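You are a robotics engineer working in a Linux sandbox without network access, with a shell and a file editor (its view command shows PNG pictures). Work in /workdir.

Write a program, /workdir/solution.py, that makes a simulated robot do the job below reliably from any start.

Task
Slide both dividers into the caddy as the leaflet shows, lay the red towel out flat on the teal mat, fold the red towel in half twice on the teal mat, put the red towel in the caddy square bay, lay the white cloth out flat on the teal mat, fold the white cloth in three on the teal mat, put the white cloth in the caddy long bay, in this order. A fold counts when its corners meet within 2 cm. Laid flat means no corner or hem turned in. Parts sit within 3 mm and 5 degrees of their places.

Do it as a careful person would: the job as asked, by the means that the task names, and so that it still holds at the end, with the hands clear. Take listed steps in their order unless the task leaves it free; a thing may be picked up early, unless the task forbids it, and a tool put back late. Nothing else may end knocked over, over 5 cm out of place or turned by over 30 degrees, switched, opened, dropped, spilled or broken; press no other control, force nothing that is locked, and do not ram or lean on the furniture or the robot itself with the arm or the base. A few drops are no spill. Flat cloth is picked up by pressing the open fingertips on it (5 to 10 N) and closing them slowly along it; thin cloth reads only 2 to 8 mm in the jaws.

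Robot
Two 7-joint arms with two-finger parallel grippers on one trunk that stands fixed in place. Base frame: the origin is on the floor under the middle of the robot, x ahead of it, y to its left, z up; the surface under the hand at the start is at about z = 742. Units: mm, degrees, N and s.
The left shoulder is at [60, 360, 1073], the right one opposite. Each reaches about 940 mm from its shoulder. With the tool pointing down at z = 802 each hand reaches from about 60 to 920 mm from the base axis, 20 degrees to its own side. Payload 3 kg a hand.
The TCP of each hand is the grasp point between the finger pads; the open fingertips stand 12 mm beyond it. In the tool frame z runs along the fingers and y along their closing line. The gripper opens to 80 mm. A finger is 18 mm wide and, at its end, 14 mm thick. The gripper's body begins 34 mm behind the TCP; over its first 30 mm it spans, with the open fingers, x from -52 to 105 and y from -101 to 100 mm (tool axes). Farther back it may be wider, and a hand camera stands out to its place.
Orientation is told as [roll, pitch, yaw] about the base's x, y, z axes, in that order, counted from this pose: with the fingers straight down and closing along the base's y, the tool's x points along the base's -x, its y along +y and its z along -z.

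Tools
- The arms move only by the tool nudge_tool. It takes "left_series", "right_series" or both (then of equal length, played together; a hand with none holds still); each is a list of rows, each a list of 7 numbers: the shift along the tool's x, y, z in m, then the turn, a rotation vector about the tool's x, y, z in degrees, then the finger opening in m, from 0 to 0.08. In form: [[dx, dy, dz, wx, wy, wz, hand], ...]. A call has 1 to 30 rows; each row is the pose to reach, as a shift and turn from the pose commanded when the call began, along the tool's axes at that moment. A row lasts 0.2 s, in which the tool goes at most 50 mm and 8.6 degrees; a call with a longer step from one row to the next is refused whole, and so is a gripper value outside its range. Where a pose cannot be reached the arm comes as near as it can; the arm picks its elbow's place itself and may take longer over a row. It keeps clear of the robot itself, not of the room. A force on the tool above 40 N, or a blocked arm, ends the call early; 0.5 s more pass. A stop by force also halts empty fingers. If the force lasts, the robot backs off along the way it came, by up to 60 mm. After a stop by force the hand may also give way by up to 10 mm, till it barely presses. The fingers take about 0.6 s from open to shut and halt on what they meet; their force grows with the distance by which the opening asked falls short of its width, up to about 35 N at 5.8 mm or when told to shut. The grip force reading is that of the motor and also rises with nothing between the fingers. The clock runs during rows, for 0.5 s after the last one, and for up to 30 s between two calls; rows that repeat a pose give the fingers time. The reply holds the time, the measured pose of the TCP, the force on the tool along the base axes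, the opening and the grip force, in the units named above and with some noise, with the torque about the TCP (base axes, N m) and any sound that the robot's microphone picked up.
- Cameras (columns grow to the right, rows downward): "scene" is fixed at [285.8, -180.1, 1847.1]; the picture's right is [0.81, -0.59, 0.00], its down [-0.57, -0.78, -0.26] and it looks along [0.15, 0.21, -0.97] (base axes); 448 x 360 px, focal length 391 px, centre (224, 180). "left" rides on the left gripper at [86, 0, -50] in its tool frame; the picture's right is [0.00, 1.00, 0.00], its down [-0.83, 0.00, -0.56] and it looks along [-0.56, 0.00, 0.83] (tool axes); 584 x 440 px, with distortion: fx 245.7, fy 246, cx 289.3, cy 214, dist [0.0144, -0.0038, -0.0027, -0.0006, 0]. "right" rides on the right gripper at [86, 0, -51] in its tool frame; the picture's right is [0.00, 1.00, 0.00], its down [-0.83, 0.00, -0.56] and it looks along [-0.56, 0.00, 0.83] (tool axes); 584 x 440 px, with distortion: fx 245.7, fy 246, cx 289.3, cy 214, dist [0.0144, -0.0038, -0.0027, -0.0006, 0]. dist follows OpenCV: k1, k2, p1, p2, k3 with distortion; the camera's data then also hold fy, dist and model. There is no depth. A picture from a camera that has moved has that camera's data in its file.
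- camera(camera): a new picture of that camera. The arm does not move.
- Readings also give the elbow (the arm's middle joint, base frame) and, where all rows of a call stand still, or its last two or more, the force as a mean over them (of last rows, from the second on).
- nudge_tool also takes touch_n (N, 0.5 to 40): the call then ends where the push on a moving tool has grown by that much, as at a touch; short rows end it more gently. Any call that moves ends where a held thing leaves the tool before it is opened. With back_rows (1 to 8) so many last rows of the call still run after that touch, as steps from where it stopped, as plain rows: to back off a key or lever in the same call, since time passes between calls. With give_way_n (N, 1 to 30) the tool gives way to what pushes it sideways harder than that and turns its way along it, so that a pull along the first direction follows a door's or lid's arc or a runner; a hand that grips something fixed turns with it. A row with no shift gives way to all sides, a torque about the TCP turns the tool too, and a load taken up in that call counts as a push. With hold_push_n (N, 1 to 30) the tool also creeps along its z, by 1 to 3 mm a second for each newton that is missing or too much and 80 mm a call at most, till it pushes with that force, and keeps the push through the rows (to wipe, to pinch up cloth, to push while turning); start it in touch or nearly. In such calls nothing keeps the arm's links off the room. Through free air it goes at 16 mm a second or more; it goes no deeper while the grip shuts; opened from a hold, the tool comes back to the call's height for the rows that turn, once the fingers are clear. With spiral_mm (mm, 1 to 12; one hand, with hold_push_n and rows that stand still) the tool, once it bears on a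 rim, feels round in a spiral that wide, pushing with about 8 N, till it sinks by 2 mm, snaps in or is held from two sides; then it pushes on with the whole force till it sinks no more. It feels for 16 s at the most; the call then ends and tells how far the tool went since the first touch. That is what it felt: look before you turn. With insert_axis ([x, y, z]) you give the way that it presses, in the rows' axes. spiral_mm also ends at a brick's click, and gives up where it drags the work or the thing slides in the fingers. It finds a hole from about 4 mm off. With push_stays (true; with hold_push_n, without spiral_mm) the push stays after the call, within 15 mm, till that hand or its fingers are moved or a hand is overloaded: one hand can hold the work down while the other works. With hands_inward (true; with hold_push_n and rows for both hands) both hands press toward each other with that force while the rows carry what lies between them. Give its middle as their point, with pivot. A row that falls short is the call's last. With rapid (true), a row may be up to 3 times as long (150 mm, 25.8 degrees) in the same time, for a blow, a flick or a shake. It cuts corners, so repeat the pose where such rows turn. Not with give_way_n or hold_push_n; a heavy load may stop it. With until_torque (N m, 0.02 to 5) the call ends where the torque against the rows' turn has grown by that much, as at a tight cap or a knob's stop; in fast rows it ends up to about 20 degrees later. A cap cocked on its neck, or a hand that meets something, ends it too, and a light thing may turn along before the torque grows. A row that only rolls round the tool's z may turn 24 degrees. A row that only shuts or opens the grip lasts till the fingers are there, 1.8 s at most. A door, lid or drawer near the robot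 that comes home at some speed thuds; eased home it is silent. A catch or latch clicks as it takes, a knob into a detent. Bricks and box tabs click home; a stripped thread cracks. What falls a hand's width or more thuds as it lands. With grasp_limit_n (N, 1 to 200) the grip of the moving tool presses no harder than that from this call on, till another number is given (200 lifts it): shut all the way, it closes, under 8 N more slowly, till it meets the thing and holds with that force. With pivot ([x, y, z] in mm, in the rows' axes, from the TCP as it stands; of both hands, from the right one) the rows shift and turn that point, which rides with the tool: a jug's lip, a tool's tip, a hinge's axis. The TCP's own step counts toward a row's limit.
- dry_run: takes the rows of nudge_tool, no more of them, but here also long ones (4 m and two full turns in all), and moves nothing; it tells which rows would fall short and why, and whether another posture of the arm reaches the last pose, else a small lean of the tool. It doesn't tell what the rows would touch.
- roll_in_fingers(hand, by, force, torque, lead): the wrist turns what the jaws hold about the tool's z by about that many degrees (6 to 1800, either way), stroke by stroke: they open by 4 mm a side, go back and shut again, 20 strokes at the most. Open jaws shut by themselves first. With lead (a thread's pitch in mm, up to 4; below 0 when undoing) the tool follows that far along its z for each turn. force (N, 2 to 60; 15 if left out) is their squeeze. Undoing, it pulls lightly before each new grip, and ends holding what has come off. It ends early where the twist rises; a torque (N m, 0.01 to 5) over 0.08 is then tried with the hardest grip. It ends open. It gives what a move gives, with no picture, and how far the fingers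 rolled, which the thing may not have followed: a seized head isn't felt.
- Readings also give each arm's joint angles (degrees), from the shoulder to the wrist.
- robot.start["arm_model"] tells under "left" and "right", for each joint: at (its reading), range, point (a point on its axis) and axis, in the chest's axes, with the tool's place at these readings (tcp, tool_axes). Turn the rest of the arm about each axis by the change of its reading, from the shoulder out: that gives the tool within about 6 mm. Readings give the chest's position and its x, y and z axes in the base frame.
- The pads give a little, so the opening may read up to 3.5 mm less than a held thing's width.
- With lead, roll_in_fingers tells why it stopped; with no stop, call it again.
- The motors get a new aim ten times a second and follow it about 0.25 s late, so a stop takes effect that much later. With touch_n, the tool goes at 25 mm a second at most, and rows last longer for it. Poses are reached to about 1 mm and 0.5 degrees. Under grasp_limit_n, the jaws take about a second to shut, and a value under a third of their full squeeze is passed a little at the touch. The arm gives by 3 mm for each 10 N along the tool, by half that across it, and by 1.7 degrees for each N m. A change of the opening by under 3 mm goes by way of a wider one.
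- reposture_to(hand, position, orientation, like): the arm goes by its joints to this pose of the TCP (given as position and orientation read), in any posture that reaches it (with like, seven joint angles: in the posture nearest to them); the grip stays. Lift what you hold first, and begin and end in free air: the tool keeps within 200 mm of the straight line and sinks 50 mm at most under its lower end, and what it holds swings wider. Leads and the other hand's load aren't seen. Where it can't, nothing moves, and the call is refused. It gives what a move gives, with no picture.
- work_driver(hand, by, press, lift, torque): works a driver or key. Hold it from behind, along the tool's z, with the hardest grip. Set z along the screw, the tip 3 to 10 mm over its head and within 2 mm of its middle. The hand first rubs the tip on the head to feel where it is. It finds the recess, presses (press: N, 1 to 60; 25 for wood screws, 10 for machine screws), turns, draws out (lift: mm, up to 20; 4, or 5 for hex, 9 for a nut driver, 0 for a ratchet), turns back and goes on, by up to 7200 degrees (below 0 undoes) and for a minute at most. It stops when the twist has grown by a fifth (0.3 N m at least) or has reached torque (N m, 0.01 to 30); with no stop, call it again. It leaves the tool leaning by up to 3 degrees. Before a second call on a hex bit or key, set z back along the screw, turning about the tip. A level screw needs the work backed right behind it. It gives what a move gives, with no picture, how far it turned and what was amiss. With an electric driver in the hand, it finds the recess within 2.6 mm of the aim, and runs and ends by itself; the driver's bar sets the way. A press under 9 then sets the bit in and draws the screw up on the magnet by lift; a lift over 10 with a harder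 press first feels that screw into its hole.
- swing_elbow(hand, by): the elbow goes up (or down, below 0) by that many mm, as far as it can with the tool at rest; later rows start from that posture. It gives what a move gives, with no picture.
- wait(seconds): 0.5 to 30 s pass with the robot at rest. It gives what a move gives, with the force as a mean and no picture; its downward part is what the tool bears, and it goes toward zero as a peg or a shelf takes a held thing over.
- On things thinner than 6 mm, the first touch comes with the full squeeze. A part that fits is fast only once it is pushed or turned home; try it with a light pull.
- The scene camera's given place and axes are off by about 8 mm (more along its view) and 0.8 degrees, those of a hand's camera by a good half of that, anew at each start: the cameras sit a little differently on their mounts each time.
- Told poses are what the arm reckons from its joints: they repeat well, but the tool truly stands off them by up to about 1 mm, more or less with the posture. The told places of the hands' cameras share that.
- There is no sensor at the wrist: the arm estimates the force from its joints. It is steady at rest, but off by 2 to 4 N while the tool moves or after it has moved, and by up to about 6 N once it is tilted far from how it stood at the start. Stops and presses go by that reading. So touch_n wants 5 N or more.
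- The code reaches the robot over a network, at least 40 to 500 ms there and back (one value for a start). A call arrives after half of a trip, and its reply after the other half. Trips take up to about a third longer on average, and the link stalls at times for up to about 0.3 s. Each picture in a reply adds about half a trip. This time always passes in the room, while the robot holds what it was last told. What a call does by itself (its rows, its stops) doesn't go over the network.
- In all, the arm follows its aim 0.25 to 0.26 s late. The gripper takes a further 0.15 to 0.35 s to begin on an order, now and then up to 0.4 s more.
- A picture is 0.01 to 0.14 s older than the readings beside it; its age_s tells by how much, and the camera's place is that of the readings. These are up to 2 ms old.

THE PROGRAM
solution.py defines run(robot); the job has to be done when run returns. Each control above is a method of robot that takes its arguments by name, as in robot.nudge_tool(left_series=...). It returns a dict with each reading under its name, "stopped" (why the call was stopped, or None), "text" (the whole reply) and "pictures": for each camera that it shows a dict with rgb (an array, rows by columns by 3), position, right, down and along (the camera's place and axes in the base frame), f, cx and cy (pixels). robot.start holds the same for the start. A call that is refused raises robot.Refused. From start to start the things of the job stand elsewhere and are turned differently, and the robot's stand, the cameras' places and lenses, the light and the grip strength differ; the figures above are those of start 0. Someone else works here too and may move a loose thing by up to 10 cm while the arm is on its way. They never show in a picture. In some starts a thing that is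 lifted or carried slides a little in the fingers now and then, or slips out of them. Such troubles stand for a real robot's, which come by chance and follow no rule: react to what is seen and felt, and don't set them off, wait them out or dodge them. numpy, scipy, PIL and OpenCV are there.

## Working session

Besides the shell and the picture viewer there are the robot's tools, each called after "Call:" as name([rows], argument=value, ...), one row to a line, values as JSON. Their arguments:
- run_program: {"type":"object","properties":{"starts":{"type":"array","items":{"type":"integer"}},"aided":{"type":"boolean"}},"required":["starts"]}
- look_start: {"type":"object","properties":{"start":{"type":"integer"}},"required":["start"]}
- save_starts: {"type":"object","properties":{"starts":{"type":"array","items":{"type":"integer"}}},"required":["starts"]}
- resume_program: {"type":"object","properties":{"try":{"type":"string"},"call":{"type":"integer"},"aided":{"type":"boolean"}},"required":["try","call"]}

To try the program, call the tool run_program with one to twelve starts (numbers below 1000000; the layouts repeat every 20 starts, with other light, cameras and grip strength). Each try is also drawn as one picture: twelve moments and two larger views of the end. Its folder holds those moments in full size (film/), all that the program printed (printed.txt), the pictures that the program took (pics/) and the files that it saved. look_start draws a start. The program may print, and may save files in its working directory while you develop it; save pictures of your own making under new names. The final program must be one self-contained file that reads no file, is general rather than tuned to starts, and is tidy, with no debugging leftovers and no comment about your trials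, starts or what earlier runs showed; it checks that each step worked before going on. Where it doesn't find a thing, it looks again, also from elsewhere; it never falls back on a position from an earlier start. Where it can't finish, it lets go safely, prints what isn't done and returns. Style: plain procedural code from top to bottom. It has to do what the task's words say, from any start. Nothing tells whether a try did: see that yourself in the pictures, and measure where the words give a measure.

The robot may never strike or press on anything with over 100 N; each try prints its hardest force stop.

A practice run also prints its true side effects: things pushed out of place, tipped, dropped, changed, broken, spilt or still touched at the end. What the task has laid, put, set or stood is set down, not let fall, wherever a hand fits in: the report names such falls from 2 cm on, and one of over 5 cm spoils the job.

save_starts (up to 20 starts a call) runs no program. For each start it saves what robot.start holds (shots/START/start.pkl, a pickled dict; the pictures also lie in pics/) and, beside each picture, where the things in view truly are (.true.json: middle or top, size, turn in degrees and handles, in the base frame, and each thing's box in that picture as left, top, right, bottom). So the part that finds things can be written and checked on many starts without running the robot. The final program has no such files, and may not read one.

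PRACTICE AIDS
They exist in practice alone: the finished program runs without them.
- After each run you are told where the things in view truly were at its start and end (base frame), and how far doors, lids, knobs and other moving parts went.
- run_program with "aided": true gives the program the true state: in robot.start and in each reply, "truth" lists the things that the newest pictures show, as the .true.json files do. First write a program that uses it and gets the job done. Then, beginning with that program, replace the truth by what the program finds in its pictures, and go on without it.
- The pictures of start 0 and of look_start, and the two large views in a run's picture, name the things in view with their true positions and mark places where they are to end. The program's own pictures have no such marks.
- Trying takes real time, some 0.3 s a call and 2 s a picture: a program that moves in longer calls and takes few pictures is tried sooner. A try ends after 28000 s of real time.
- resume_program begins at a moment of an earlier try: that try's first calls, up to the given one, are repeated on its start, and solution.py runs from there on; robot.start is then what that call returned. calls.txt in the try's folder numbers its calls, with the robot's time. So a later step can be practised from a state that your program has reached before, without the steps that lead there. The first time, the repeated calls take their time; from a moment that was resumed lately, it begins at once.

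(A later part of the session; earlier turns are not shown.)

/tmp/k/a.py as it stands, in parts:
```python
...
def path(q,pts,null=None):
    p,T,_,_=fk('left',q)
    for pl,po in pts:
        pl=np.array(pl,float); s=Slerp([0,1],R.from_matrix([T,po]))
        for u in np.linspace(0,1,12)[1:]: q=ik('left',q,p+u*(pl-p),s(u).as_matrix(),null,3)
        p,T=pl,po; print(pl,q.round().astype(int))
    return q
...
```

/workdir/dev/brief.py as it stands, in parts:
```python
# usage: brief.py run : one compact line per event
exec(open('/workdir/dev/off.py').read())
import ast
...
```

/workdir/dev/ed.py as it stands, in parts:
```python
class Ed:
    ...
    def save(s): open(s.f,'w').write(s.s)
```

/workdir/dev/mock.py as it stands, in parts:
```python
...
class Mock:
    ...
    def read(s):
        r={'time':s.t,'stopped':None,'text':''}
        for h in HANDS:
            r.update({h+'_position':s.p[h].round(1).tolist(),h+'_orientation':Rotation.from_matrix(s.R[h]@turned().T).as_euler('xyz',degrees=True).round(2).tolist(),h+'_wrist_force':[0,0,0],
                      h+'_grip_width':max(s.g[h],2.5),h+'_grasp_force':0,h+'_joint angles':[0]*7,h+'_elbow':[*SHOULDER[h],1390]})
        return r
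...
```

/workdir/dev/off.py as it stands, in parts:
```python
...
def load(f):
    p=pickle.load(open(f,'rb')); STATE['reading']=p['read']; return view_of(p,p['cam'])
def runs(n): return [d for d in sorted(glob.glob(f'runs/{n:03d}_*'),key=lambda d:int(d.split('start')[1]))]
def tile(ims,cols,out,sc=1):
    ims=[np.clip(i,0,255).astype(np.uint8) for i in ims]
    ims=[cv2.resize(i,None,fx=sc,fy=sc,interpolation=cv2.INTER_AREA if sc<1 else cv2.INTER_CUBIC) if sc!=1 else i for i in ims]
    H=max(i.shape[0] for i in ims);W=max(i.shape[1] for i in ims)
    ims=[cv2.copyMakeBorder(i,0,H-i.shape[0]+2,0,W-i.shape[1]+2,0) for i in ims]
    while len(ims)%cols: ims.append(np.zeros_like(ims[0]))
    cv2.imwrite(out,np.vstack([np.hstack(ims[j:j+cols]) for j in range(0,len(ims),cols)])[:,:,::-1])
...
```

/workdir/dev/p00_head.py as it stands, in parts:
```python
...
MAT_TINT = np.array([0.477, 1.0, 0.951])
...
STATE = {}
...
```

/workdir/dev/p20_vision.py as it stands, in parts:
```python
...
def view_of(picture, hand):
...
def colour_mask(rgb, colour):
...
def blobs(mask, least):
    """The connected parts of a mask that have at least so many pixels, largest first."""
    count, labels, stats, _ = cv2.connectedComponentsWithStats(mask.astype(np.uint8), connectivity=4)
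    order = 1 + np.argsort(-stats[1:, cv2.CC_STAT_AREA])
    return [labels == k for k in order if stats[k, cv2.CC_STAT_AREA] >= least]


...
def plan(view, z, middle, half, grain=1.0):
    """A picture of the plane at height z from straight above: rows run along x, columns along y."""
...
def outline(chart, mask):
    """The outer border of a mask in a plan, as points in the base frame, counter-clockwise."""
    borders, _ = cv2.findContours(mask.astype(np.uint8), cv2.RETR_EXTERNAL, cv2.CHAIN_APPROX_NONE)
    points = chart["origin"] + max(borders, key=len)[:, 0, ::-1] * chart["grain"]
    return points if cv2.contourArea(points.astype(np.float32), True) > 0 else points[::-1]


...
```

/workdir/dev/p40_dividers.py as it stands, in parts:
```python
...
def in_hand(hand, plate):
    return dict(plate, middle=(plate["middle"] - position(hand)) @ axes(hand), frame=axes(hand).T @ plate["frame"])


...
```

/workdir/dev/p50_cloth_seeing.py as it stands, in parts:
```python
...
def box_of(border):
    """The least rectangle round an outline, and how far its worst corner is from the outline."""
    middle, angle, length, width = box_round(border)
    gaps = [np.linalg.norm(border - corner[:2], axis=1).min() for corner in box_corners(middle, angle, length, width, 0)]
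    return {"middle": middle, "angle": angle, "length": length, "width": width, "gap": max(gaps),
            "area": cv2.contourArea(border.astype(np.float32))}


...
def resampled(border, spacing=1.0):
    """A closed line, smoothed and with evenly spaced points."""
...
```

Call:
run_program(starts=[100,102,105,107,109,111,113,114,116,119], aided=false)

```text
start 100: the program ran to its end; ended at 1329 s after 549 calls; force stops 3, the hardest at 40 N; side effects: none; picture: runs/051_start100/film.png
truly, at the start (base frame, mm): long divider middle [510.0, 476.0, 769.0], turned -90.0 degrees; short divider middle [510.0, 417.0, 769.0], turned -90.0 degrees; red towel middle [449.0, 309.0, 756.0], its own corners [[382.0, 377.0, 753.0], [386.0, 242.0, 742.0], [508.0, 230.0, 749.0], [533.0, 359.0, 741.0]], 31% lying open; teal mat top [525.0, 40.0, 742.0], turned -90.0 degrees; caddy square bay top [457.0, -232.0, 744.0], turned -90.0 degrees; white cloth middle [624.0, 300.0, 755.0], its own corners [[575.0, 381.0, 741.0], [577.0, 242.0, 741.0], [705.0, 211.0, 741.0], [681.0, 391.0, 741.0]], 36% lying open; caddy long bay top [510.0, -382.0, 744.0], turned -90.0 degrees; caddy middle [510.0, -295.0, 760.0], turned -90.0 degrees; leaflet middle [883.0, -29.0, 873.0], turned -98.0 degrees
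truly, at the end (base frame, mm): long divider middle [511.0, -314.0, 769.0], turned -91.0 degrees; short divider middle [557.0, -231.0, 769.0], turned 180.0 degrees; red towel middle [453.0, -225.0, 753.0], its own corners [[399.0, -165.0, 764.0], [412.0, -154.0, 755.0], [391.0, -167.0, 748.0], [380.0, -193.0, 752.0]], 27% lying open; teal mat top [525.0, 40.0, 742.0], turned -90.0 degrees; caddy square bay top [458.0, -230.0, 744.0], turned -91.0 degrees; white cloth middle [514.0, -377.0, 753.0], its own corners [[382.0, -402.0, 756.0], [621.0, -412.0, 757.0], [644.0, -353.0, 745.0], [401.0, -384.0, 750.0]], 32% lying open; caddy long bay top [509.0, -381.0, 744.0], turned -91.0 degrees; caddy middle [510.0, -294.0, 760.0], turned -91.0 degrees
Done: slide in the long divider
Done: slide in the short divider
red towel: the second fold is not neat
red towel: beginning afresh
red towel: stopped in row 1 (left hand): the arm was blocked (upper arm on something outside); the commanded pose is now the measured one
Done: flatten, fold and stow the red towel
white cloth: the fold is not neat
Done: flatten, fold and stow the white cloth
Not as neat as asked: the fold of the white cloth

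start 102: the program ran to its end; ended at 704 s after 332 calls; force stops 1, the hardest at 40 N; side effects: none; picture: runs/051_start102/film.png
truly, at the start (base frame, mm): long divider middle [510.0, 476.0, 769.0], turned -90.0 degrees; short divider middle [510.0, 417.0, 769.0], turned -90.0 degrees; red towel middle [449.0, 310.0, 756.0], its own corners [[382.0, 377.0, 753.0], [386.0, 243.0, 742.0], [508.0, 230.0, 749.0], [533.0, 359.0, 741.0]], 31% lying open; teal mat top [525.0, 40.0, 742.0], turned -90.0 degrees; caddy square bay top [458.0, -232.0, 744.0], turned -90.0 degrees; white cloth middle [624.0, 300.0, 755.0], its own corners [[575.0, 381.0, 741.0], [577.0, 242.0, 741.0], [705.0, 212.0, 741.0], [681.0, 391.0, 741.0]], 36% lying open; caddy long bay top [510.0, -382.0, 744.0], turned -90.0 degrees; caddy middle [510.0, -295.0, 760.0], turned -90.0 degrees; leaflet middle [861.0, 28.0, 873.0], turned -104.0 degrees
truly, at the end (base frame, mm): long divider middle [511.0, -316.0, 769.0], turned -90.0 degrees; short divider middle [556.0, -232.0, 769.0], turned 180.0 degrees; red towel middle [451.0, -227.0, 751.0], its own corners [[384.0, -167.0, 745.0], [396.0, -166.0, 755.0], [398.0, -156.0, 749.0], [402.0, -164.0, 747.0]], 26% lying open; teal mat top [525.0, 40.0, 742.0], turned -90.0 degrees; caddy square bay top [458.0, -232.0, 744.0], turned -90.0 degrees; white cloth middle [511.0, -370.0, 752.0], its own corners [[375.0, -395.0, 745.0], [627.0, -415.0, 759.0], [642.0, -355.0, 746.0], [401.0, -340.0, 745.0]], 31% lying open; caddy long bay top [510.0, -382.0, 744.0], turned -90.0 degrees; caddy middle [510.0, -295.0, 760.0], turned -90.0 degrees
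Done: slide in the long divider
Done: slide in the short divider
Done: flatten, fold and stow the red towel
Done: flatten, fold and stow the white cloth

start 105: the program ran to its end; ended at 1007 s after 451 calls; force stops 2, the hardest at 40 N; side effects: none; picture: runs/051_start105/film.png
truly, at the start (base frame, mm): long divider middle [510.0, 476.0, 769.0], turned -90.0 degrees; short divider middle [510.0, 417.0, 769.0], turned -90.0 degrees; red towel middle [449.0, 309.0, 756.0], its own corners [[382.0, 377.0, 753.0], [386.0, 242.0, 742.0], [508.0, 230.0, 749.0], [533.0, 359.0, 741.0]], 31% lying open; teal mat top [525.0, 40.0, 742.0], turned -90.0 degrees; caddy square bay top [457.0, -232.0, 744.0], turned -90.0 degrees; white cloth middle [624.0, 300.0, 755.0], its own corners [[575.0, 381.0, 741.0], [577.0, 242.0, 741.0], [705.0, 211.0, 741.0], [681.0, 391.0, 741.0]], 36% lying open; caddy long bay top [510.0, -382.0, 744.0], turned -90.0 degrees; leaflet middle [880.0, 42.0, 873.0], turned -87.0 degrees; caddy middle [510.0, -295.0, 760.0], turned -90.0 degrees
truly, at the end (base frame, mm): long divider middle [513.0, -319.0, 769.0], turned -91.0 degrees; short divider middle [558.0, -236.0, 769.0], turned 180.0 degrees; red towel middle [457.0, -233.0, 751.0], its own corners [[401.0, -166.0, 745.0], [399.0, -174.0, 753.0], [401.0, -170.0, 749.0], [404.0, -173.0, 747.0]], 26% lying open; teal mat top [525.0, 40.0, 742.0], turned -90.0 degrees; caddy square bay top [461.0, -235.0, 744.0], turned -91.0 degrees; white cloth middle [501.0, -360.0, 761.0], its own corners [[383.0, -406.0, 747.0], [633.0, -402.0, 745.0], [561.0, -258.0, 795.0], [409.0, -340.0, 744.0]], 43% lying open; caddy long bay top [511.0, -386.0, 744.0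], turned -91.0 degrees; caddy middle [512.0, -299.0, 760.0], turned -91.0 degrees
Done: slide in the long divider
Done: slide in the short divider
Done: flatten, fold and stow the red towel
white cloth: the fold is not neat
white cloth: beginning afresh
white cloth: the fold is not neat
white cloth: beginning afresh
Stopped: the white cloth could not be folded and stowed neatly
Not done: flatten, fold and stow the white cloth

start 107: the program ran to its end; ended at 1082 s after 441 calls; force stops 5, the hardest at 40 N; side effects: none; picture: runs/051_start107/film.png
truly, at the start (base frame, mm): long divider middle [510.0, 476.0, 769.0], turned -90.0 degrees; short divider middle [510.0, 417.0, 769.0], turned -90.0 degrees; red towel middle [449.0, 309.0, 756.0], its own corners [[382.0, 377.0, 753.0], [386.0, 242.0, 742.0], [508.0, 230.0, 749.0], [533.0, 359.0, 741.0]], 31% lying open; teal mat top [525.0, 40.0, 742.0], turned -90.0 degrees; caddy square bay top [457.0, -232.0, 744.0], turned -90.0 degrees; white cloth middle [624.0, 300.0, 755.0], its own corners [[575.0, 381.0, 741.0], [577.0, 242.0, 741.0], [705.0, 211.0, 741.0], [681.0, 391.0, 741.0]], 36% lying open; caddy long bay top [510.0, -382.0, 744.0], turned -90.0 degrees; leaflet middle [831.0, -100.0, 873.0], turned -90.0 degrees; caddy middle [510.0, -295.0, 760.0], turned -90.0 degrees
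truly, at the end (base frame, mm): long divider middle [511.0, -315.0, 769.0], turned -91.0 degrees; short divider middle [557.0, -231.0, 769.0], turned 179.0 degrees; red towel middle [463.0, -231.0, 753.0], its own corners [[392.0, -175.0, 749.0], [427.0, -170.0, 760.0], [413.0, -165.0, 748.0], [407.0, -179.0, 761.0]], 26% lying open; teal mat top [525.0, 40.0, 742.0], turned -90.0 degrees; caddy square bay top [459.0, -230.0, 744.0], turned -91.0 degrees; white cloth middle [522.0, -369.0, 751.0], its own corners [[389.0, -397.0, 758.0], [638.0, -404.0, 745.0], [637.0, -327.0, 745.0], [389.0, -374.0, 745.0]], 33% lying open; caddy long bay top [510.0, -381.0, 744.0], turned -91.0 degrees; caddy middle [511.0, -294.0, 760.0], turned -91.0 degrees
Done: slide in the long divider
Done: slide in the short divider
Done: flatten, fold and stow the red towel
white cloth: the fold is not neat
Done: flatten, fold and stow the white cloth
Not as neat as asked: the fold of the white cloth

start 109: the program ran to its end; ended at 179 s after 95 calls; force stops 0; side effects: none; picture: runs/051_start109/film.png
truly, at the start (base frame, mm): long divider middle [510.0, 476.0, 769.0], turned -90.0 degrees; short divider middle [510.0, 417.0, 769.0], turned -90.0 degrees; red towel middle [449.0, 310.0, 756.0], its own corners [[382.0, 377.0, 753.0], [386.0, 243.0, 742.0], [508.0, 230.0, 749.0], [533.0, 359.0, 741.0]], 31% lying open; teal mat top [525.0, 40.0, 742.0], turned -90.0 degrees; caddy square bay top [458.0, -232.0, 744.0], turned -90.0 degrees; white cloth middle [624.0, 300.0, 755.0], its own corners [[575.0, 381.0, 741.0], [577.0, 242.0, 741.0], [705.0, 212.0, 741.0], [681.0, 391.0, 741.0]], 36% lying open; caddy long bay top [510.0, -382.0,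 744.0], turned -90.0 degrees; caddy middle [510.0, -295.0, 760.0], turned -90.0 degrees; leaflet middle [867.0, -61.0, 873.0], turned -94.0 degrees
truly, at the end (base frame, mm): long divider middle [497.0, -13.0, 747.0], turned -84.0 degrees; short divider middle [510.0, 417.0, 769.0], turned -90.0 degrees; red towel middle [449.0, 310.0, 756.0], its own corners [[382.0, 377.0, 753.0], [386.0, 243.0, 742.0], [508.0, 230.0, 749.0], [533.0, 359.0, 741.0]], 31% lying open; teal mat top [525.0, 40.0, 742.0], turned -90.0 degrees; caddy square bay top [458.0, -232.0, 744.0], turned -90.0 degrees; white cloth middle [624.0, 300.0, 755.0], its own corners [[575.0, 381.0, 741.0], [577.0, 242.0, 741.0], [705.0, 212.0, 741.0], [681.0, 391.0, 741.0]], 36% lying open; caddy long bay top [510.0, -382.0, 744.0], turned -90.0 degrees; caddy middle [510.0, -295.0, 760.0], turned -90.0 degrees
long divider: the divider is not in the fingers
long divider: the lying divider was not caught
long divider: the divider is not in the fingers
long divider: the divider is not in the fingers
Stopped: the long divider is not in its place
Not done: slide in the long divider; slide in the short divider; flatten, fold and stow the red towel; flatten, fold and stow the white cloth

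start 111: the program ran to its end; ended at 1176 s after 529 calls; force stops 10, the hardest at 40 N; side effects: none; picture: runs/051_start111/film.png
truly, at the start (base frame, mm): long divider middle [510.0, 476.0, 769.0], turned -90.0 degrees; short divider middle [510.0, 417.0, 769.0], turned -90.0 degrees; red towel middle [449.0, 310.0, 756.0], its own corners [[382.0, 377.0, 753.0], [386.0, 243.0, 742.0], [508.0, 230.0, 749.0], [533.0, 359.0, 741.0]], 31% lying open; teal mat top [525.0, 40.0, 742.0], turned -90.0 degrees; caddy square bay top [458.0, -232.0, 744.0], turned -90.0 degrees; white cloth middle [624.0, 300.0, 755.0], its own corners [[575.0, 381.0, 741.0], [577.0, 242.0, 741.0], [705.0, 212.0, 741.0], [681.0, 391.0, 741.0]], 36% lying open; caddy long bay top [510.0, -382.0, 744.0], turned -90.0 degrees; caddy middle [510.0, -295.0, 760.0], turned -90.0 degrees
truly, at the end (base frame, mm): long divider middle [510.0, -317.0, 769.0], turned -90.0 degrees; short divider middle [556.0, -233.0, 769.0], turned 180.0 degrees; red towel middle [451.0, -237.0, 750.0], its own corners [[375.0, -184.0, 756.0], [402.0, -169.0, 757.0], [415.0, -157.0, 745.0], [381.0, -190.0, 754.0]], 29% lying open; teal mat top [525.0, 40.0, 742.0], turned -90.0 degrees; caddy square bay top [458.0, -233.0, 744.0], turned -90.0 degrees; white cloth middle [511.0, -379.0, 751.0], its own corners [[380.0, -418.0, 748.0], [626.0, -418.0, 765.0], [638.0, -342.0, 745.0], [394.0, -332.0, 747.0]], 35% lying open; caddy long bay top [510.0, -383.0, 744.0], turned -90.0 degrees; caddy middle [510.0, -296.0, 760.0], turned -90.0 degrees
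Done: slide in the long divider
short divider: the divider was not made out over the caddy
short divider: a hand fell short of its path (row 1 steps farther than a row can; nothing moved)
short divider: a hand fell short of its path (row 1 steps farther than a row can; nothing moved)
short divider: a hand fell short of its path (row 1 steps farther than a row can; nothing moved)
short divider: a hand fell short of its path (row 1 steps farther than a row can; nothing moved)
short divider: a hand fell short of its path (row 1 steps farther than a row can; nothing moved)
short divider: the short divider does not go into its slots
Done: slide in the short divider
Done: flatten, fold and stow the red towel
white cloth: the fold is not neat
white cloth: beginning afresh
white cloth: the fold is not neat
Done: flatten, fold and stow the white cloth
Not as neat as asked: the fold of the white cloth

start 113: the program ran to its end; ended at 622 s after 318 calls; force stops 4, the hardest at 40 N; side effects: none; picture: runs/051_start113/film.png
truly, at the start (base frame, mm): long divider middle [510.0, 476.0, 769.0], turned -90.0 degrees; short divider middle [510.0, 417.0, 769.0], turned -90.0 degrees; red towel middle [449.0, 309.0, 756.0], its own corners [[382.0, 377.0, 753.0], [386.0, 242.0, 742.0], [508.0, 230.0, 749.0], [533.0, 359.0, 741.0]], 31% lying open; teal mat top [525.0, 40.0, 742.0], turned -90.0 degrees; caddy square bay top [457.0, -232.0, 744.0], turned -90.0 degrees; white cloth middle [624.0, 300.0, 755.0], its own corners [[575.0, 381.0, 741.0], [577.0, 242.0, 741.0], [705.0, 211.0, 741.0], [681.0, 391.0, 741.0]], 36% lying open; caddy long bay top [510.0, -382.0, 744.0], turned -90.0 degrees; leaflet middle [813.0, -125.0, 873.0], turned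 -96.0 degrees; caddy middle [510.0, -295.0, 760.0], turned -90.0 degrees
truly, at the end (base frame, mm): long divider middle [512.0, -319.0, 769.0], turned -90.0 degrees; short divider middle [556.0, -236.0, 769.0], turned -180.0 degrees; red towel middle [457.0, -228.0, 752.0], its own corners [[400.0, -159.0, 748.0], [399.0, -170.0, 757.0], [412.0, -153.0, 748.0], [394.0, -177.0, 746.0]], 26% lying open; teal mat top [525.0, 40.0, 742.0], turned -90.0 degrees; caddy square bay top [459.0, -235.0, 744.0], turned -90.0 degrees; white cloth middle [519.0, -369.0, 750.0], its own corners [[394.0, -404.0, 745.0], [643.0, -416.0, 748.0], [634.0, -326.0, 752.0], [395.0, -339.0, 744.0]], 35% lying open; caddy long bay top [511.0, -386.0, 744.0], turned -90.0 degrees; caddy middle [511.0, -299.0, 760.0], turned -90.0 degrees
Done: slide in the long divider
Done: slide in the short divider
Done: flatten, fold and stow the red towel
Done: flatten, fold and stow the white cloth

start 114: the program ran to its end; ended at 1055 s after 489 calls; force stops 6, the hardest at 40 N; side effects: none; picture: runs/051_start114/film.png
truly, at the start (base frame, mm): long divider middle [510.0, 476.0, 769.0], turned -90.0 degrees; short divider middle [510.0, 417.0, 769.0], turned -90.0 degrees; red towel middle [449.0, 310.0, 756.0], its own corners [[382.0, 377.0, 753.0], [386.0, 243.0, 742.0], [508.0, 230.0, 749.0], [533.0, 359.0, 741.0]], 31% lying open; teal mat top [525.0, 40.0, 742.0], turned -90.0 degrees; caddy square bay top [458.0, -232.0, 744.0], turned -90.0 degrees; white cloth middle [624.0, 300.0, 755.0], its own corners [[575.0, 381.0, 741.0], [577.0, 242.0, 741.0], [705.0, 212.0, 741.0], [681.0, 391.0, 741.0]], 36% lying open; caddy long bay top [510.0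, -382.0, 744.0], turned -90.0 degrees; leaflet middle [870.0, -83.0, 873.0], turned -95.0 degrees; caddy middle [510.0, -295.0, 760.0], turned -90.0 degrees
truly, at the end (base frame, mm): long divider middle [512.0, -318.0, 769.0], turned -90.0 degrees; short divider middle [557.0, -234.0, 769.0], turned 180.0 degrees; red towel middle [455.0, -239.0, 752.0], its own corners [[388.0, -187.0, 752.0], [387.0, -176.0, 746.0], [387.0, -182.0, 745.0], [398.0, -213.0, 745.0]], 26% lying open; teal mat top [525.0, 40.0, 742.0], turned -90.0 degrees; caddy square bay top [460.0, -233.0, 744.0], turned -90.0 degrees; white cloth middle [516.0, -372.0, 749.0], its own corners [[385.0, -348.0, 760.0], [626.0, -351.0, 772.0], [641.0, -335.0, 745.0], [389.0, -345.0, 745.0]], 35% lying open; caddy long bay top [511.0, -384.0, 744.0], turned -90.0 degrees; caddy middle [512.0, -297.0, 760.0], turned -90.0 degrees
long divider: the divider is not in the fingers
long divider: the lying divider was not caught
Done: slide in the long divider
Done: slide in the short divider
Done: flatten, fold and stow the red towel
Done: flatten, fold and stow the white cloth

start 116: the program ran to its end; ended at 654 s after 315 calls; force stops 1, the hardest at 40 N; side effects: none; picture: runs/051_start116/film.png
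truly, at the start (base frame, mm): long divider middle [510.0, 476.0, 769.0], turned -90.0 degrees; short divider middle [510.0, 417.0, 769.0], turned -90.0 degrees; red towel middle [449.0, 309.0, 756.0], its own corners [[382.0, 377.0, 753.0], [386.0, 242.0, 742.0], [508.0, 230.0, 749.0], [533.0, 359.0, 741.0]], 31% lying open; teal mat top [525.0, 40.0, 742.0], turned -90.0 degrees; caddy square bay top [457.0, -232.0, 744.0], turned -90.0 degrees; white cloth middle [624.0, 300.0, 755.0], its own corners [[575.0, 381.0, 741.0], [577.0, 242.0, 741.0], [705.0, 211.0, 741.0], [681.0, 391.0, 741.0]], 36% lying open; caddy long bay top [510.0, -382.0, 744.0], turned -90.0 degrees; caddy middle [510.0, -295.0, 760.0], turned -90.0 degrees
truly, at the end (base frame, mm): long divider middle [511.0, -317.0, 769.0], turned -90.0 degrees; short divider middle [556.0, -235.0, 769.0], turned 180.0 degrees; red towel middle [446.0, -237.0, 752.0], its own corners [[380.0, -182.0, 750.0], [390.0, -185.0, 756.0], [401.0, -178.0, 749.0], [390.0, -178.0, 755.0]], 27% lying open; teal mat top [525.0, 40.0, 742.0], turned -90.0 degrees; caddy square bay top [459.0, -234.0, 744.0], turned -90.0 degrees; white cloth middle [512.0, -376.0, 749.0], its own corners [[382.0, -419.0, 745.0], [635.0, -408.0, 759.0], [635.0, -330.0, 745.0], [401.0, -331.0, 745.0]], 37% lying open; caddy long bay top [510.0, -384.0, 744.0], turned -90.0 degrees; caddy middle [511.0, -297.0, 760.0], turned -90.0 degrees
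Done: slide in the long divider
Done: slide in the short divider
Done: flatten, fold and stow the red towel
Done: flatten, fold and stow the white cloth

start 119: the program ran to its end; ended at 641 s after 324 calls; force stops 6, the hardest at 40 N; side effects: none; picture: runs/051_start119/film.png
truly, at the start (base frame, mm): long divider middle [510.0, 476.0, 769.0], turned -90.0 degrees; short divider middle [510.0, 417.0, 769.0], turned -90.0 degrees; red towel middle [449.0, 309.0, 756.0], its own corners [[382.0, 377.0, 753.0], [386.0, 242.0, 742.0], [508.0, 230.0, 749.0], [533.0, 359.0, 741.0]], 31% lying open; teal mat top [525.0, 40.0, 742.0], turned -90.0 degrees; caddy square bay top [457.0, -232.0, 744.0], turned -90.0 degrees; white cloth middle [624.0, 300.0, 755.0], its own corners [[575.0, 381.0, 741.0], [577.0, 242.0, 741.0], [705.0, 211.0, 741.0], [681.0, 391.0, 741.0]], 36% lying open; caddy long bay top [510.0, -382.0, 744.0], turned -90.0 degrees; caddy middle [510.0, -295.0, 760.0], turned -90.0 degrees; leaflet middle [913.0, -25.0, 873.0], turned -90.0 degrees
truly, at the end (base frame, mm): long divider middle [512.0, -320.0, 769.0], turned -91.0 degrees; short divider middle [558.0, -237.0, 769.0], turned 179.0 degrees; red towel middle [455.0, -235.0, 752.0], its own corners [[405.0, -175.0, 745.0], [402.0, -184.0, 757.0], [388.0, -172.0, 746.0], [389.0, -179.0, 745.0]], 26% lying open; teal mat top [525.0, 40.0, 742.0], turned -90.0 degrees; caddy square bay top [460.0, -236.0, 744.0], turned -91.0 degrees; white cloth middle [512.0, -380.0, 750.0], its own corners [[380.0, -400.0, 756.0], [632.0, -416.0, 755.0], [630.0, -327.0, 745.0], [388.0, -346.0, 745.0]], 36% lying open; caddy long bay top [511.0, -387.0, 744.0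], turned -91.0 degrees; caddy middle [512.0, -300.0, 760.0], turned -91.0 degrees
Done: slide in the long divider
Done: slide in the short divider
Done: flatten, fold and stow the red towel
Done: flatten, fold and stow the white cloth
```

```bash
cd /workdir; ls runs/051_start100 runs/051_start100/film; ls runs/051_start100/pics | wc -l
```

```text
runs/051_start100:
calls.txt
film
film.png
pics
printed.txt
solution.py

runs/051_start100/film:
00_0s.png
01_42s.png
02_95s.png
03_135s.png
04_197s.png
05_307s.png
06_429s.png
07_670s.png
08_784s.png
09_918s.png
10_1139s.png
11_1329s.png
132
```

```bash
cd /workdir; cat > /tmp/judge.py <<'E'
exec(open('/workdir/dev/off.py').read())
import json
from PIL import Image
STATE["mat"] = {"middle": np.array([525.0, 40.0]), "angle": 0.0, "length": 340.0, "width": 320.0, "z": 742.0}
STATE["caddy"] = {"middle": np.array([510.0, -295.0]), "angle": 0.0}
col=sys.argv[1]; ims=[]
for d in runs(51):
    first=True; prev=None
    for f in sorted(glob.glob(d+'/pics/*_left.json')):
        p=json.load(open(f))
        ok=abs(p['position'][2]-1122)<8 and p['position'][1]<170
        if not ok and not (first and abs(p['position'][2]-1092)<4 and abs(p['position'][0]-525)<8): continue
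        rgb=np.array(Image.open(f[:-4]+'png').convert('RGB'))
        if first and not ok:
            t=np.median(rgb[colour_mask(rgb.astype(np.float32),'teal')],axis=0); STATE['balance']['left']=np.float32(MAT_TINT*t[1]/t); first=False; continue
        v=dict(rgb=rgb.astype(np.float32)*STATE['balance']['left'])
        p['rgb']=rgb; STATE['reading']={'left_grip_width':80.,'right_grip_width':80.}
        try: v=view_of(p,'left')
        except Exception as x: print('ERR',repr(x)); raise
        c=plan(v,744,np.array([510.,60.]),175,1.0)
        m=colour_mask(c['rgb'],'red') if col=='red' else colour_mask(c['rgb'],'grey')&(c['rgb'][...,1]>np.median(c['rgb'][colour_mask(c['rgb'],'teal'),1]))
        b=blobs(ndimage.binary_opening(m,iterations=2),9000)
        if not b: continue
        k=box_of(resampled(outline(c,ndimage.binary_fill_holes(b[0])))); a=k['area']/676
        if a>58 or (col=='white' and (k['length']<225 or k['width']>150)) or (col=='red' and k['width']>165): continue
        h=int(k['length']/2+14); c=plan(v,746,k['middle'],h,h/110); im=np.clip(255*c['rgb']/np.percentile(c['rgb'],99.5),0,255).astype(np.uint8)[::-1,::-1].copy()
        cv2.putText(im,'%s#%s %dx%d g%d a%.0f'%(d[-3:],os.path.basename(f)[:3],k['length'],k['width'],k['gap'],a),(2,12),0,0.42,(255,255,0) if col=='red' else (255,0,0),1); ims.append(im)
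tile(ims,7,'v/%s.png'%col)
E
(timeout 70 python3 /tmp/judge.py red & timeout 70 python3 /tmp/judge.py white; wait) 2>&1 | tail; sed -n '/^def slide_in/,$p' dev/p40_dividers.py | grep -v "#D" | head -120; grep -n "^def " dev/p40_dividers.py
```

```text
           ~~~~~~~^^^^^^^^^^
  File "<string>", line 18, in view_of
  File "<string>", line 48, in position
KeyError: 'left_position'
  File "/tmp/judge.py", line 18, in <module>
    try: v=view_of(p,'left')
           ~~~~~~~^^^^^^^^^^
  File "<string>", line 18, in view_of
  File "<string>", line 48, in position
KeyError: 'left_position'
def slide_in(hand, kind, held):
    """Lower the held divider into its slots, one end first, aiming afresh and a little to one side whenever it catches."""
    depth, doubted, watchful = CADDY_HEIGHT - CADDY_WALL, None, True
    for along, through, turn in ((0, 0, 0), (0, 0, 0), (0, 0.8, 0.25), (0, -0.8, -0.25), (1.5, -0.8, 0.25), (-1.5, 0.8, -0.25)):
        try:
            held = aim_divider(hand, kind, held)
        except Trouble as trouble:
            check_holding(hand)
            print(f"{kind} divider: {trouble}")
            find_caddy()
            continue
        if doubted is not None and np.abs(plate_corners(held) - plate_corners(doubted)).max() < 2.5:
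            watchful = False
        goal = shifted(seated_plate(kind), [along, through, 0, 0, 0, turn])
        if kind == "long":
            far = np.sign(held["middle"] @ held["frame"][:, 0])
            steps = [(shifted(goal, [far * lead, 0, 0, 0, 3 * far, 0]), depth + rise) for lead, rise in ((-1.5, 12), (-1.5, -3), (1, -3))]
        else:
            steps = [(shifted(goal, [lead, 0, 0, 0, 0, 0]), depth + rise) for lead, rise in ((-2.5, 18), (-2.5, 6), (0, 4))]
        go({hand: hand_for(held, steps[0][0], steps[0][1] + 8)}, step=15.0)
        settle(hand, *hand_for(held, *steps[0]))
        before = plate_width(look(hand))
        why = move({hand: [hand_for(held, *step) for step in steps[1:] + [(goal, depth - 16)]]}, step=3.0, touch_n=10)
        after = plate_width(look(hand))
        check_holding(hand)
        doubted = held if watchful and not why and abs(after - before) > max(0.11 * before, 2.0) else None
        if why or doubted:
            continue
        for _ in range(2):
            move({hand: hand_for(held, goal, -6.0)}, step=5.0, touch_n=10)
            if out_of_hand(hand, held)["middle"][2] - goal["middle"][2] < 6:
                return
    raise Trouble(f"the {kind} divider does not go into its slots")


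def end_rises(hand, kind):
    """How far the divider's upper edge stands above its place near its two ends, seen slantwise."""
    goal = seated_plate(kind)
    sideways = goal["frame"][:2, 1] * np.sign((SHOULDER[hand] - goal["middle"][:2]) @ goal["frame"][:2, 1])
    spot = at(goal["middle"][:2] + 190 * sideways, goal["middle"][2] + 230)
    go({hand: [(at(position(hand), max(position(hand)[2], spot[2] - 120)),), (*camera_pose(spot, heading(-sideways), 0.0), 80.0)]}, rest=1)
    rises = rises_in(look(hand), kind)
    return rises


def rises_in(view, kind):
    goal, heights = seated_plate(kind), np.arange(-20, 45, 0.5)
    behind = -np.sign((view["place"] - goal["middle"]) @ goal["frame"][:, 1]) * DIVIDER_THICKNESS / 2
    yellow = colour_mask(view["rgb"], "yellow").astype(np.float32)
    rises = []
    for end in (-1, 1):
        grid = [[plate_point(goal, end * (goal["length"] / 2 - inset), behind, DIVIDER_HEIGHT / 2 + height) for inset in (26, 32, 38)]
                for height in heights]
        rises.append(max(heights[sample(yellow, pixels_of(view, grid)).mean(axis=1) > 0.4], default=heights[0]))
    return np.array(rises)


def press_home(hand, kind, end):
    """Press the divider down near one end with the shut fingertips."""
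    goal = seated_plate(kind)
    spot = plate_point(goal, end * (goal["length"] / 2 - 45), 0, DIVIDER_HEIGHT / 2 + TIP)
    hand = hand if stretch_to(hand, spot) < REACH - 14 else other(hand)
    park(other(hand))
    go({hand: [(spot + 120 * UP, turned(easy_yaw(hand, goal["frame"][:2, 0])), 0.0), (spot + 36 * UP,)]}, rest=1)
    move({hand: (spot - 3 * UP,)}, step=4.0, touch_n=12)
    park(hand)


def take_divider(kind):
    """Find the divider and get it into a hand by its upper edge; returns that hand and its hold."""
    plate = find_divider(kind)
    if plate["frame"][2, 2] < 0.7:
        return take_lying(kind, plate)
    hand = "left" if stretch_to("left", plate["middle"]) < REACH - 10 else "right"
    park(other(hand))
    if kind == "long":
        plate = by_its_ribs(look_down(hand, plate["middle"][:2], 300), plate, [2])
    return hand, take_standing(hand, plate, seated_plate(kind))


def fit_divider(kind):
    """Slide the divider into its slots and see that it sits there."""
    for _ in range(4):
        try:
            hand, held = take_divider(kind)
            slide_in(hand, kind, held)
            set_grip({hand: 20.0})
            go({hand: (position(hand) + 60 * UP,)})
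            park(other(hand))
            rises = end_rises(hand, kind)
            if rises.max() > 6 and rises.min() > -10:
                press_home(hand, kind, 2 * int(np.argmax(rises)) - 1)
                rises = end_rises(hand, kind)
            if -10 < rises.min() and rises.max() < 8:
                return
        except Trouble as trouble:
            recover(f"{kind} divider", trouble)
    raise Trouble(f"the {kind} divider is not in its place")
6:def standing_plate(kind, xy, angle, top):
11:def plate_point(plate, along=0.0, through=0.0, up=0.0):
15:def plate_corners(plate, margin=0.0):
20:def shifted(plate, change):
26:def seated_plate(kind):
36:def plate_edges(view, plate, reach):
54:def fit_plate(views, plate, free, reaches):
79:def spot_divider(view, kind):
92:def sight_divider(kind, views):
108:def find_divider(kind):
122:def by_its_ribs(view, plate, turn_axes):
133:def in_hand(hand, plate):
137:def as_gripped(hand, plate):
143:def out_of_hand(hand, held):
147:def hand_for(held, plate, raised=0.0):
153:def check_holding(hand):
158:def tool_axes(camera_side, pointing):
164:def not_too_steep(direction, most=24.0):
170:def pick_up_lying(plate):
199:def take_lying(kind, plate):
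236:def take_standing(hand, plate, goal):
258:def look_along(hand, held):
279:def look_from_side(hand, held):
306:def aim_divider(hand, kind, held):
330:def plate_width(view):
335:def slide_in(hand, kind, held):
375:def end_rises(hand, kind):
386:def rises_in(view, kind):
398:def press_home(hand, kind, end):
409:def take_divider(kind):
421:def fit_divider(kind):
```

View /workdir/v/red.png

```text
The path /workdir/v/red.png does not exist. Please provide a valid path.
```

View /workdir/v/white.png

```text
The path /workdir/v/white.png does not exist. Please provide a valid path.
```

```bash
cd /workdir; cmp solution.py dev/final_a.txt && echo same; ls runs | tail -15; ls runs/051_start102 | head -20
```

```text
same
050_start4
050_start5
050_start6
050_start8
050_start9
051_start100
051_start102
051_start105
051_start107
051_start109
051_start111
051_start113
051_start114
051_start116
051_start119
calls.txt
film
film.png
pics
printed.txt
solution.py
```

View /workdir/runs/051_start102/film.png

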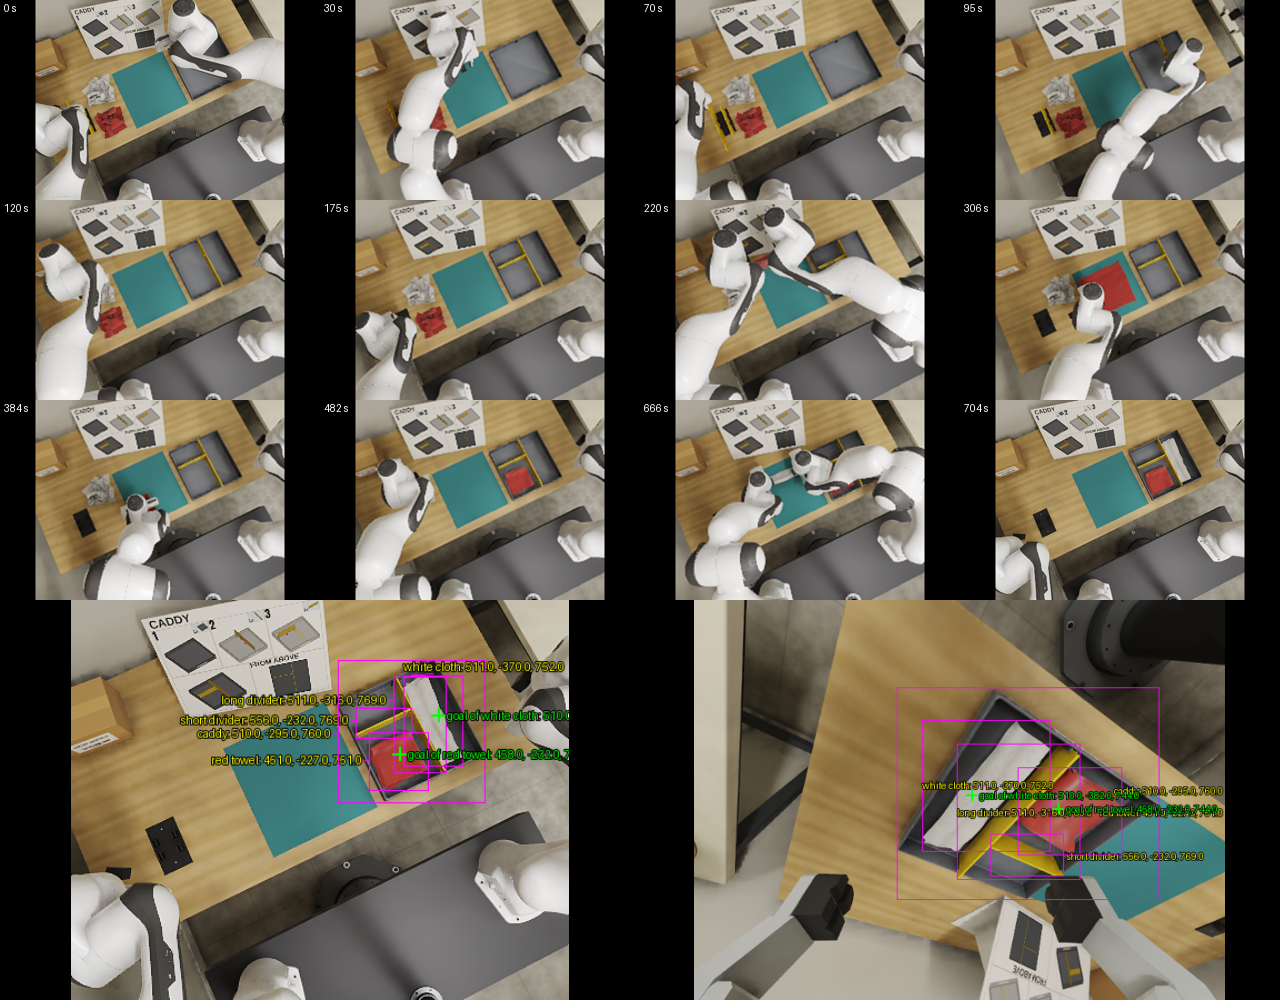

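```bash
cd /workdir; for s in 100 102 105 107 109 111 113 114 116 119; do echo "== $s"; cut -c1-170 runs/051_start$s/printed.txt | tail -22; done; ls runs/051_start102/film; cat /tmp/judge.py
```

```text
== 100
Done: slide in the long divider
Done: slide in the short divider
red towel: the second fold is not neat
red towel: beginning afresh
red towel: stopped in row 1 (left hand): the arm was blocked (upper arm on something outside); the commanded pose is now the measured one
Done: flatten, fold and stow the red towel
white cloth: the fold is not neat
Done: flatten, fold and stow the white cloth
Not as neat as asked: the fold of the white cloth
== 102
Done: slide in the long divider
Done: slide in the short divider
Done: flatten, fold and stow the red towel
Done: flatten, fold and stow the white cloth
== 105
Done: slide in the long divider
Done: slide in the short divider
Done: flatten, fold and stow the red towel
white cloth: the fold is not neat
white cloth: beginning afresh
white cloth: the fold is not neat
white cloth: beginning afresh
Stopped: the white cloth could not be folded and stowed neatly
Not done: flatten, fold and stow the white cloth
== 107
Done: slide in the long divider
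Done: slide in the short divider
Done: flatten, fold and stow the red towel
white cloth: the fold is not neat
Done: flatten, fold and stow the white cloth
Not as neat as asked: the fold of the white cloth
== 109
long divider: the divider is not in the fingers
long divider: the lying divider was not caught
long divider: the divider is not in the fingers
long divider: the divider is not in the fingers
Stopped: the long divider is not in its place
Not done: slide in the long divider; slide in the short divider; flatten, fold and stow the red towel; flatten, fold and stow the white cloth
== 111
Done: slide in the long divider
short divider: the divider was not made out over the caddy
short divider: a hand fell short of its path (row 1 steps farther than a row can; nothing moved)
short divider: a hand fell short of its path (row 1 steps farther than a row can; nothing moved)
short divider: a hand fell short of its path (row 1 steps farther than a row can; nothing moved)
short divider: a hand fell short of its path (row 1 steps farther than a row can; nothing moved)
short divider: a hand fell short of its path (row 1 steps farther than a row can; nothing moved)
short divider: the short divider does not go into its slots
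Done: slide in the short divider
Done: flatten, fold and stow the red towel
white cloth: the fold is not neat
white cloth: beginning afresh
white cloth: the fold is not neat
Done: flatten, fold and stow the white cloth
Not as neat as asked: the fold of the white cloth
== 113
Done: slide in the long divider
Done: slide in the short divider
Done: flatten, fold and stow the red towel
Done: flatten, fold and stow the white cloth
== 114
long divider: the divider is not in the fingers
long divider: the lying divider was not caught
Done: slide in the long divider
Done: slide in the short divider
Done: flatten, fold and stow the red towel
Done: flatten, fold and stow the white cloth
== 116
Done: slide in the long divider
Done: slide in the short divider
Done: flatten, fold and stow the red towel
Done: flatten, fold and stow the white cloth
== 119
Done: slide in the long divider
Done: slide in the short divider
Done: flatten, fold and stow the red towel
Done: flatten, fold and stow the white cloth
00_0s.png
01_30s.png
02_70s.png
03_95s.png
04_120s.png
05_175s.png
06_220s.png
07_306s.png
08_384s.png
09_482s.png
10_666s.png
11_704s.png
exec(open('/workdir/dev/off.py').read())
import json
from PIL import Image
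STATE["mat"] = {"middle": np.array([525.0, 40.0]), "angle": 0.0, "length": 340.0, "width": 320.0, "z": 742.0}
STATE["caddy"] = {"middle": np.array([510.0, -295.0]), "angle": 0.0}
col=sys.argv[1]; ims=[]
for d in runs(51):
    first=True; prev=None
    for f in sorted(glob.glob(d+'/pics/*_left.json')):
        p=json.load(open(f))
        ok=abs(p['position'][2]-1122)<8 and p['position'][1]<170
        if not ok and not (first and abs(p['position'][2]-1092)<4 and abs(p['position'][0]-525)<8): continue
        rgb=np.array(Image.open(f[:-4]+'png').convert('RGB'))
        if first and not ok:
            t=np.median(rgb[colour_mask(rgb.astype(np.float32),'teal')],axis=0); STATE['balance']['left']=np.float32(MAT_TINT*t[1]/t); first=False; continue
        v=dict(rgb=rgb.astype(np.float32)*STATE['balance']['left'])
        p['rgb']=rgb; STATE['reading']={'left_grip_width':80.,'right_grip_width':80.}
        try: v=view_of(p,'left')
        except Exception as x: print('ERR',repr(x)); raise
        c=plan(v,744,np.array([510.,60.]),175,1.0)
        m=colour_mask(c['rgb'],'red') if col=='red' else colour_mask(c['rgb'],'grey')&(c['rgb'][...,1]>np.median(c['rgb'][colour_mask(c['rgb'],'teal'),1]))
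        b=blobs(ndimage.binary_opening(m,iterations=2),9000)
        if not b: continue
        k=box_of(resampled(outline(c,ndimage.binary_fill_holes(b[0])))); a=k['area']/676
        if a>58 or (col=='white' and (k['length']<225 or k['width']>150)) or (col=='red' and k['width']>165): continue
        h=int(k['length']/2+14); c=plan(v,746,k['middle'],h,h/110); im=np.clip(255*c['rgb']/np.percentile(c['rgb'],99.5),0,255).astype(np.uint8)[::-1,::-1].copy()
        cv2.putText(im,'%s#%s %dx%d g%d a%.0f'%(d[-3:],os.path.basename(f)[:3],k['length'],k['width'],k['gap'],a),(2,12),0,0.42,(255,255,0) if col=='red' else (255,0,0),1); ims.append(im)
tile(ims,7,'v/%s.png'%col)
```

```bash
cd /workdir; grep -n "STATE\[\"reading\"\]" solution.py | head; sed -n '/^def view_of/,/^def /p' solution.py | head -40
python3 - <<'E'
from PIL import Image, ImageDraw
S=[100,102,105,107,109,111,113,114,116,119]
W=Image.new('RGB',(5*400,2*640))
for i,s in enumerate(S):
    im=Image.open(f'runs/051_start{s}/film.png').convert('RGB')
    a=im.crop((70,600,570,1000)).resize((400,320)); b=im.crop((694,600,1226,1000)).resize((400,320))
    W.paste(a,(400*(i%5),640*(i//5))); W.paste(b,(400*(i%5),640*(i//5)+320))
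    ImageDraw.Draw(W).text((400*(i%5)+4,640*(i//5)+4),str(s),fill=(0,255,255))
W.save('/workdir/dev/v/ends051.png')
E
sed -i "s/STATE\['reading'\]={'left_grip_width':80.,'right_grip_width':80.}/STATE['reading']={'left_grip_width':80.,'right_grip_width':80.,'left_position':[0.,0.,2000.],'left_orientation':[0.,0.,0.],'right_position':[0.,0.,2000.],'right_orientation':[0.,0.,0.]}/" /tmp/judge.py
cd dev; (timeout 70 python3 /tmp/judge.py red 2>&1 | tail -3) & (timeout 70 python3 /tmp/judge.py white 2>&1 | tail -3); wait; ls -la v/red.png v/white.png
```

```text
91:    return np.array(STATE["reading"][hand + "_position"], float)
95:    roll, pitch, yaw = STATE["reading"][hand + "_orientation"]
100:    return STATE["reading"][hand + "_grip_width"]
104:    return TIME_FOR_JOB - STATE["reading"]["time"]
126:            STATE["reading"] = STATE["robot"].nudge_tool(**series, **options)
129:        if STATE["reading"]["stopped"]:
130:            return STATE["reading"]["stopped"]
186:    return SIDE[hand] * (np.array(STATE["reading"][hand + "_elbow"])[:2] - SHOULDER[hand]) @ across(unit(wrist[:2] - SHOULDER[hand]))
192:        STATE["reading"] = STATE["robot"].swing_elbow(hand=hand, by=200)
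215:        STATE["reading"] = STATE["robot"].reposture_to(
def view_of(picture, hand):
    frame = Rotation.from_matrix(np.column_stack([picture["right"], picture["down"], picture["along"]])).as_matrix()
    lens = np.array([[picture["f"], 0, picture["cx"]], [0, picture.get("fy", picture["f"]), picture["cy"]], [0, 0, 1.0]])
    view = mounted({"rgb": np.asarray(picture["rgb"], np.float32) * STATE["balance"][hand],
                    "told": (np.array(picture["position"], float), frame),
                    "lens": lens, "dist": np.array(picture.get("dist", np.zeros(5)), float),
                    "tcp": position(hand), "tool": axes(hand), "opening": opening(hand)}, STATE["mount"][hand])
    view["free"] = clear_of_hand(view)
    return view


def look(hand):
Traceback (most recent call last):
  File "<stdin>", line 9, in <module>
    fp = builtins.open(filename, "w+b")
FileNotFoundError: [Errno 2] No such file or directory: '/workdir/dev/v/ends051.png'
ls: cannot access 'v/red.png': No such file or directory
ls: cannot access 'v/white.png': No such file or directory
```

View /workdir/dev/v/ends051.png

```text
The path /workdir/dev/v/ends051.png does not exist. Please provide a valid path.
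```

```bash
cd /workdir; ls -la v/red.png v/white.png
python3 - <<'E'
from PIL import Image, ImageDraw
S=[100,102,105,107,109,111,113,114,116,119]
W=Image.new('RGB',(5*400,2*640))
for i,s in enumerate(S):
    im=Image.open(f'runs/051_start{s}/film.png').convert('RGB')
    a=im.crop((70,600,570,1000)).resize((400,320)); b=im.crop((694,600,1226,1000)).resize((400,320))
    W.paste(a,(400*(i%5),640*(i//5))); W.paste(b,(400*(i%5),640*(i//5)+320))
    ImageDraw.Draw(W).text((400*(i%5)+4,640*(i//5)+4),str(s),fill=(0,255,255))
W.save('/workdir/v/ends051.png')
E
```

```text
-rw-r--r-- 1 agent agent 1959805 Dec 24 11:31 v/red.png
-rw-r--r-- 1 agent agent 1443179 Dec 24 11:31 v/white.png
```

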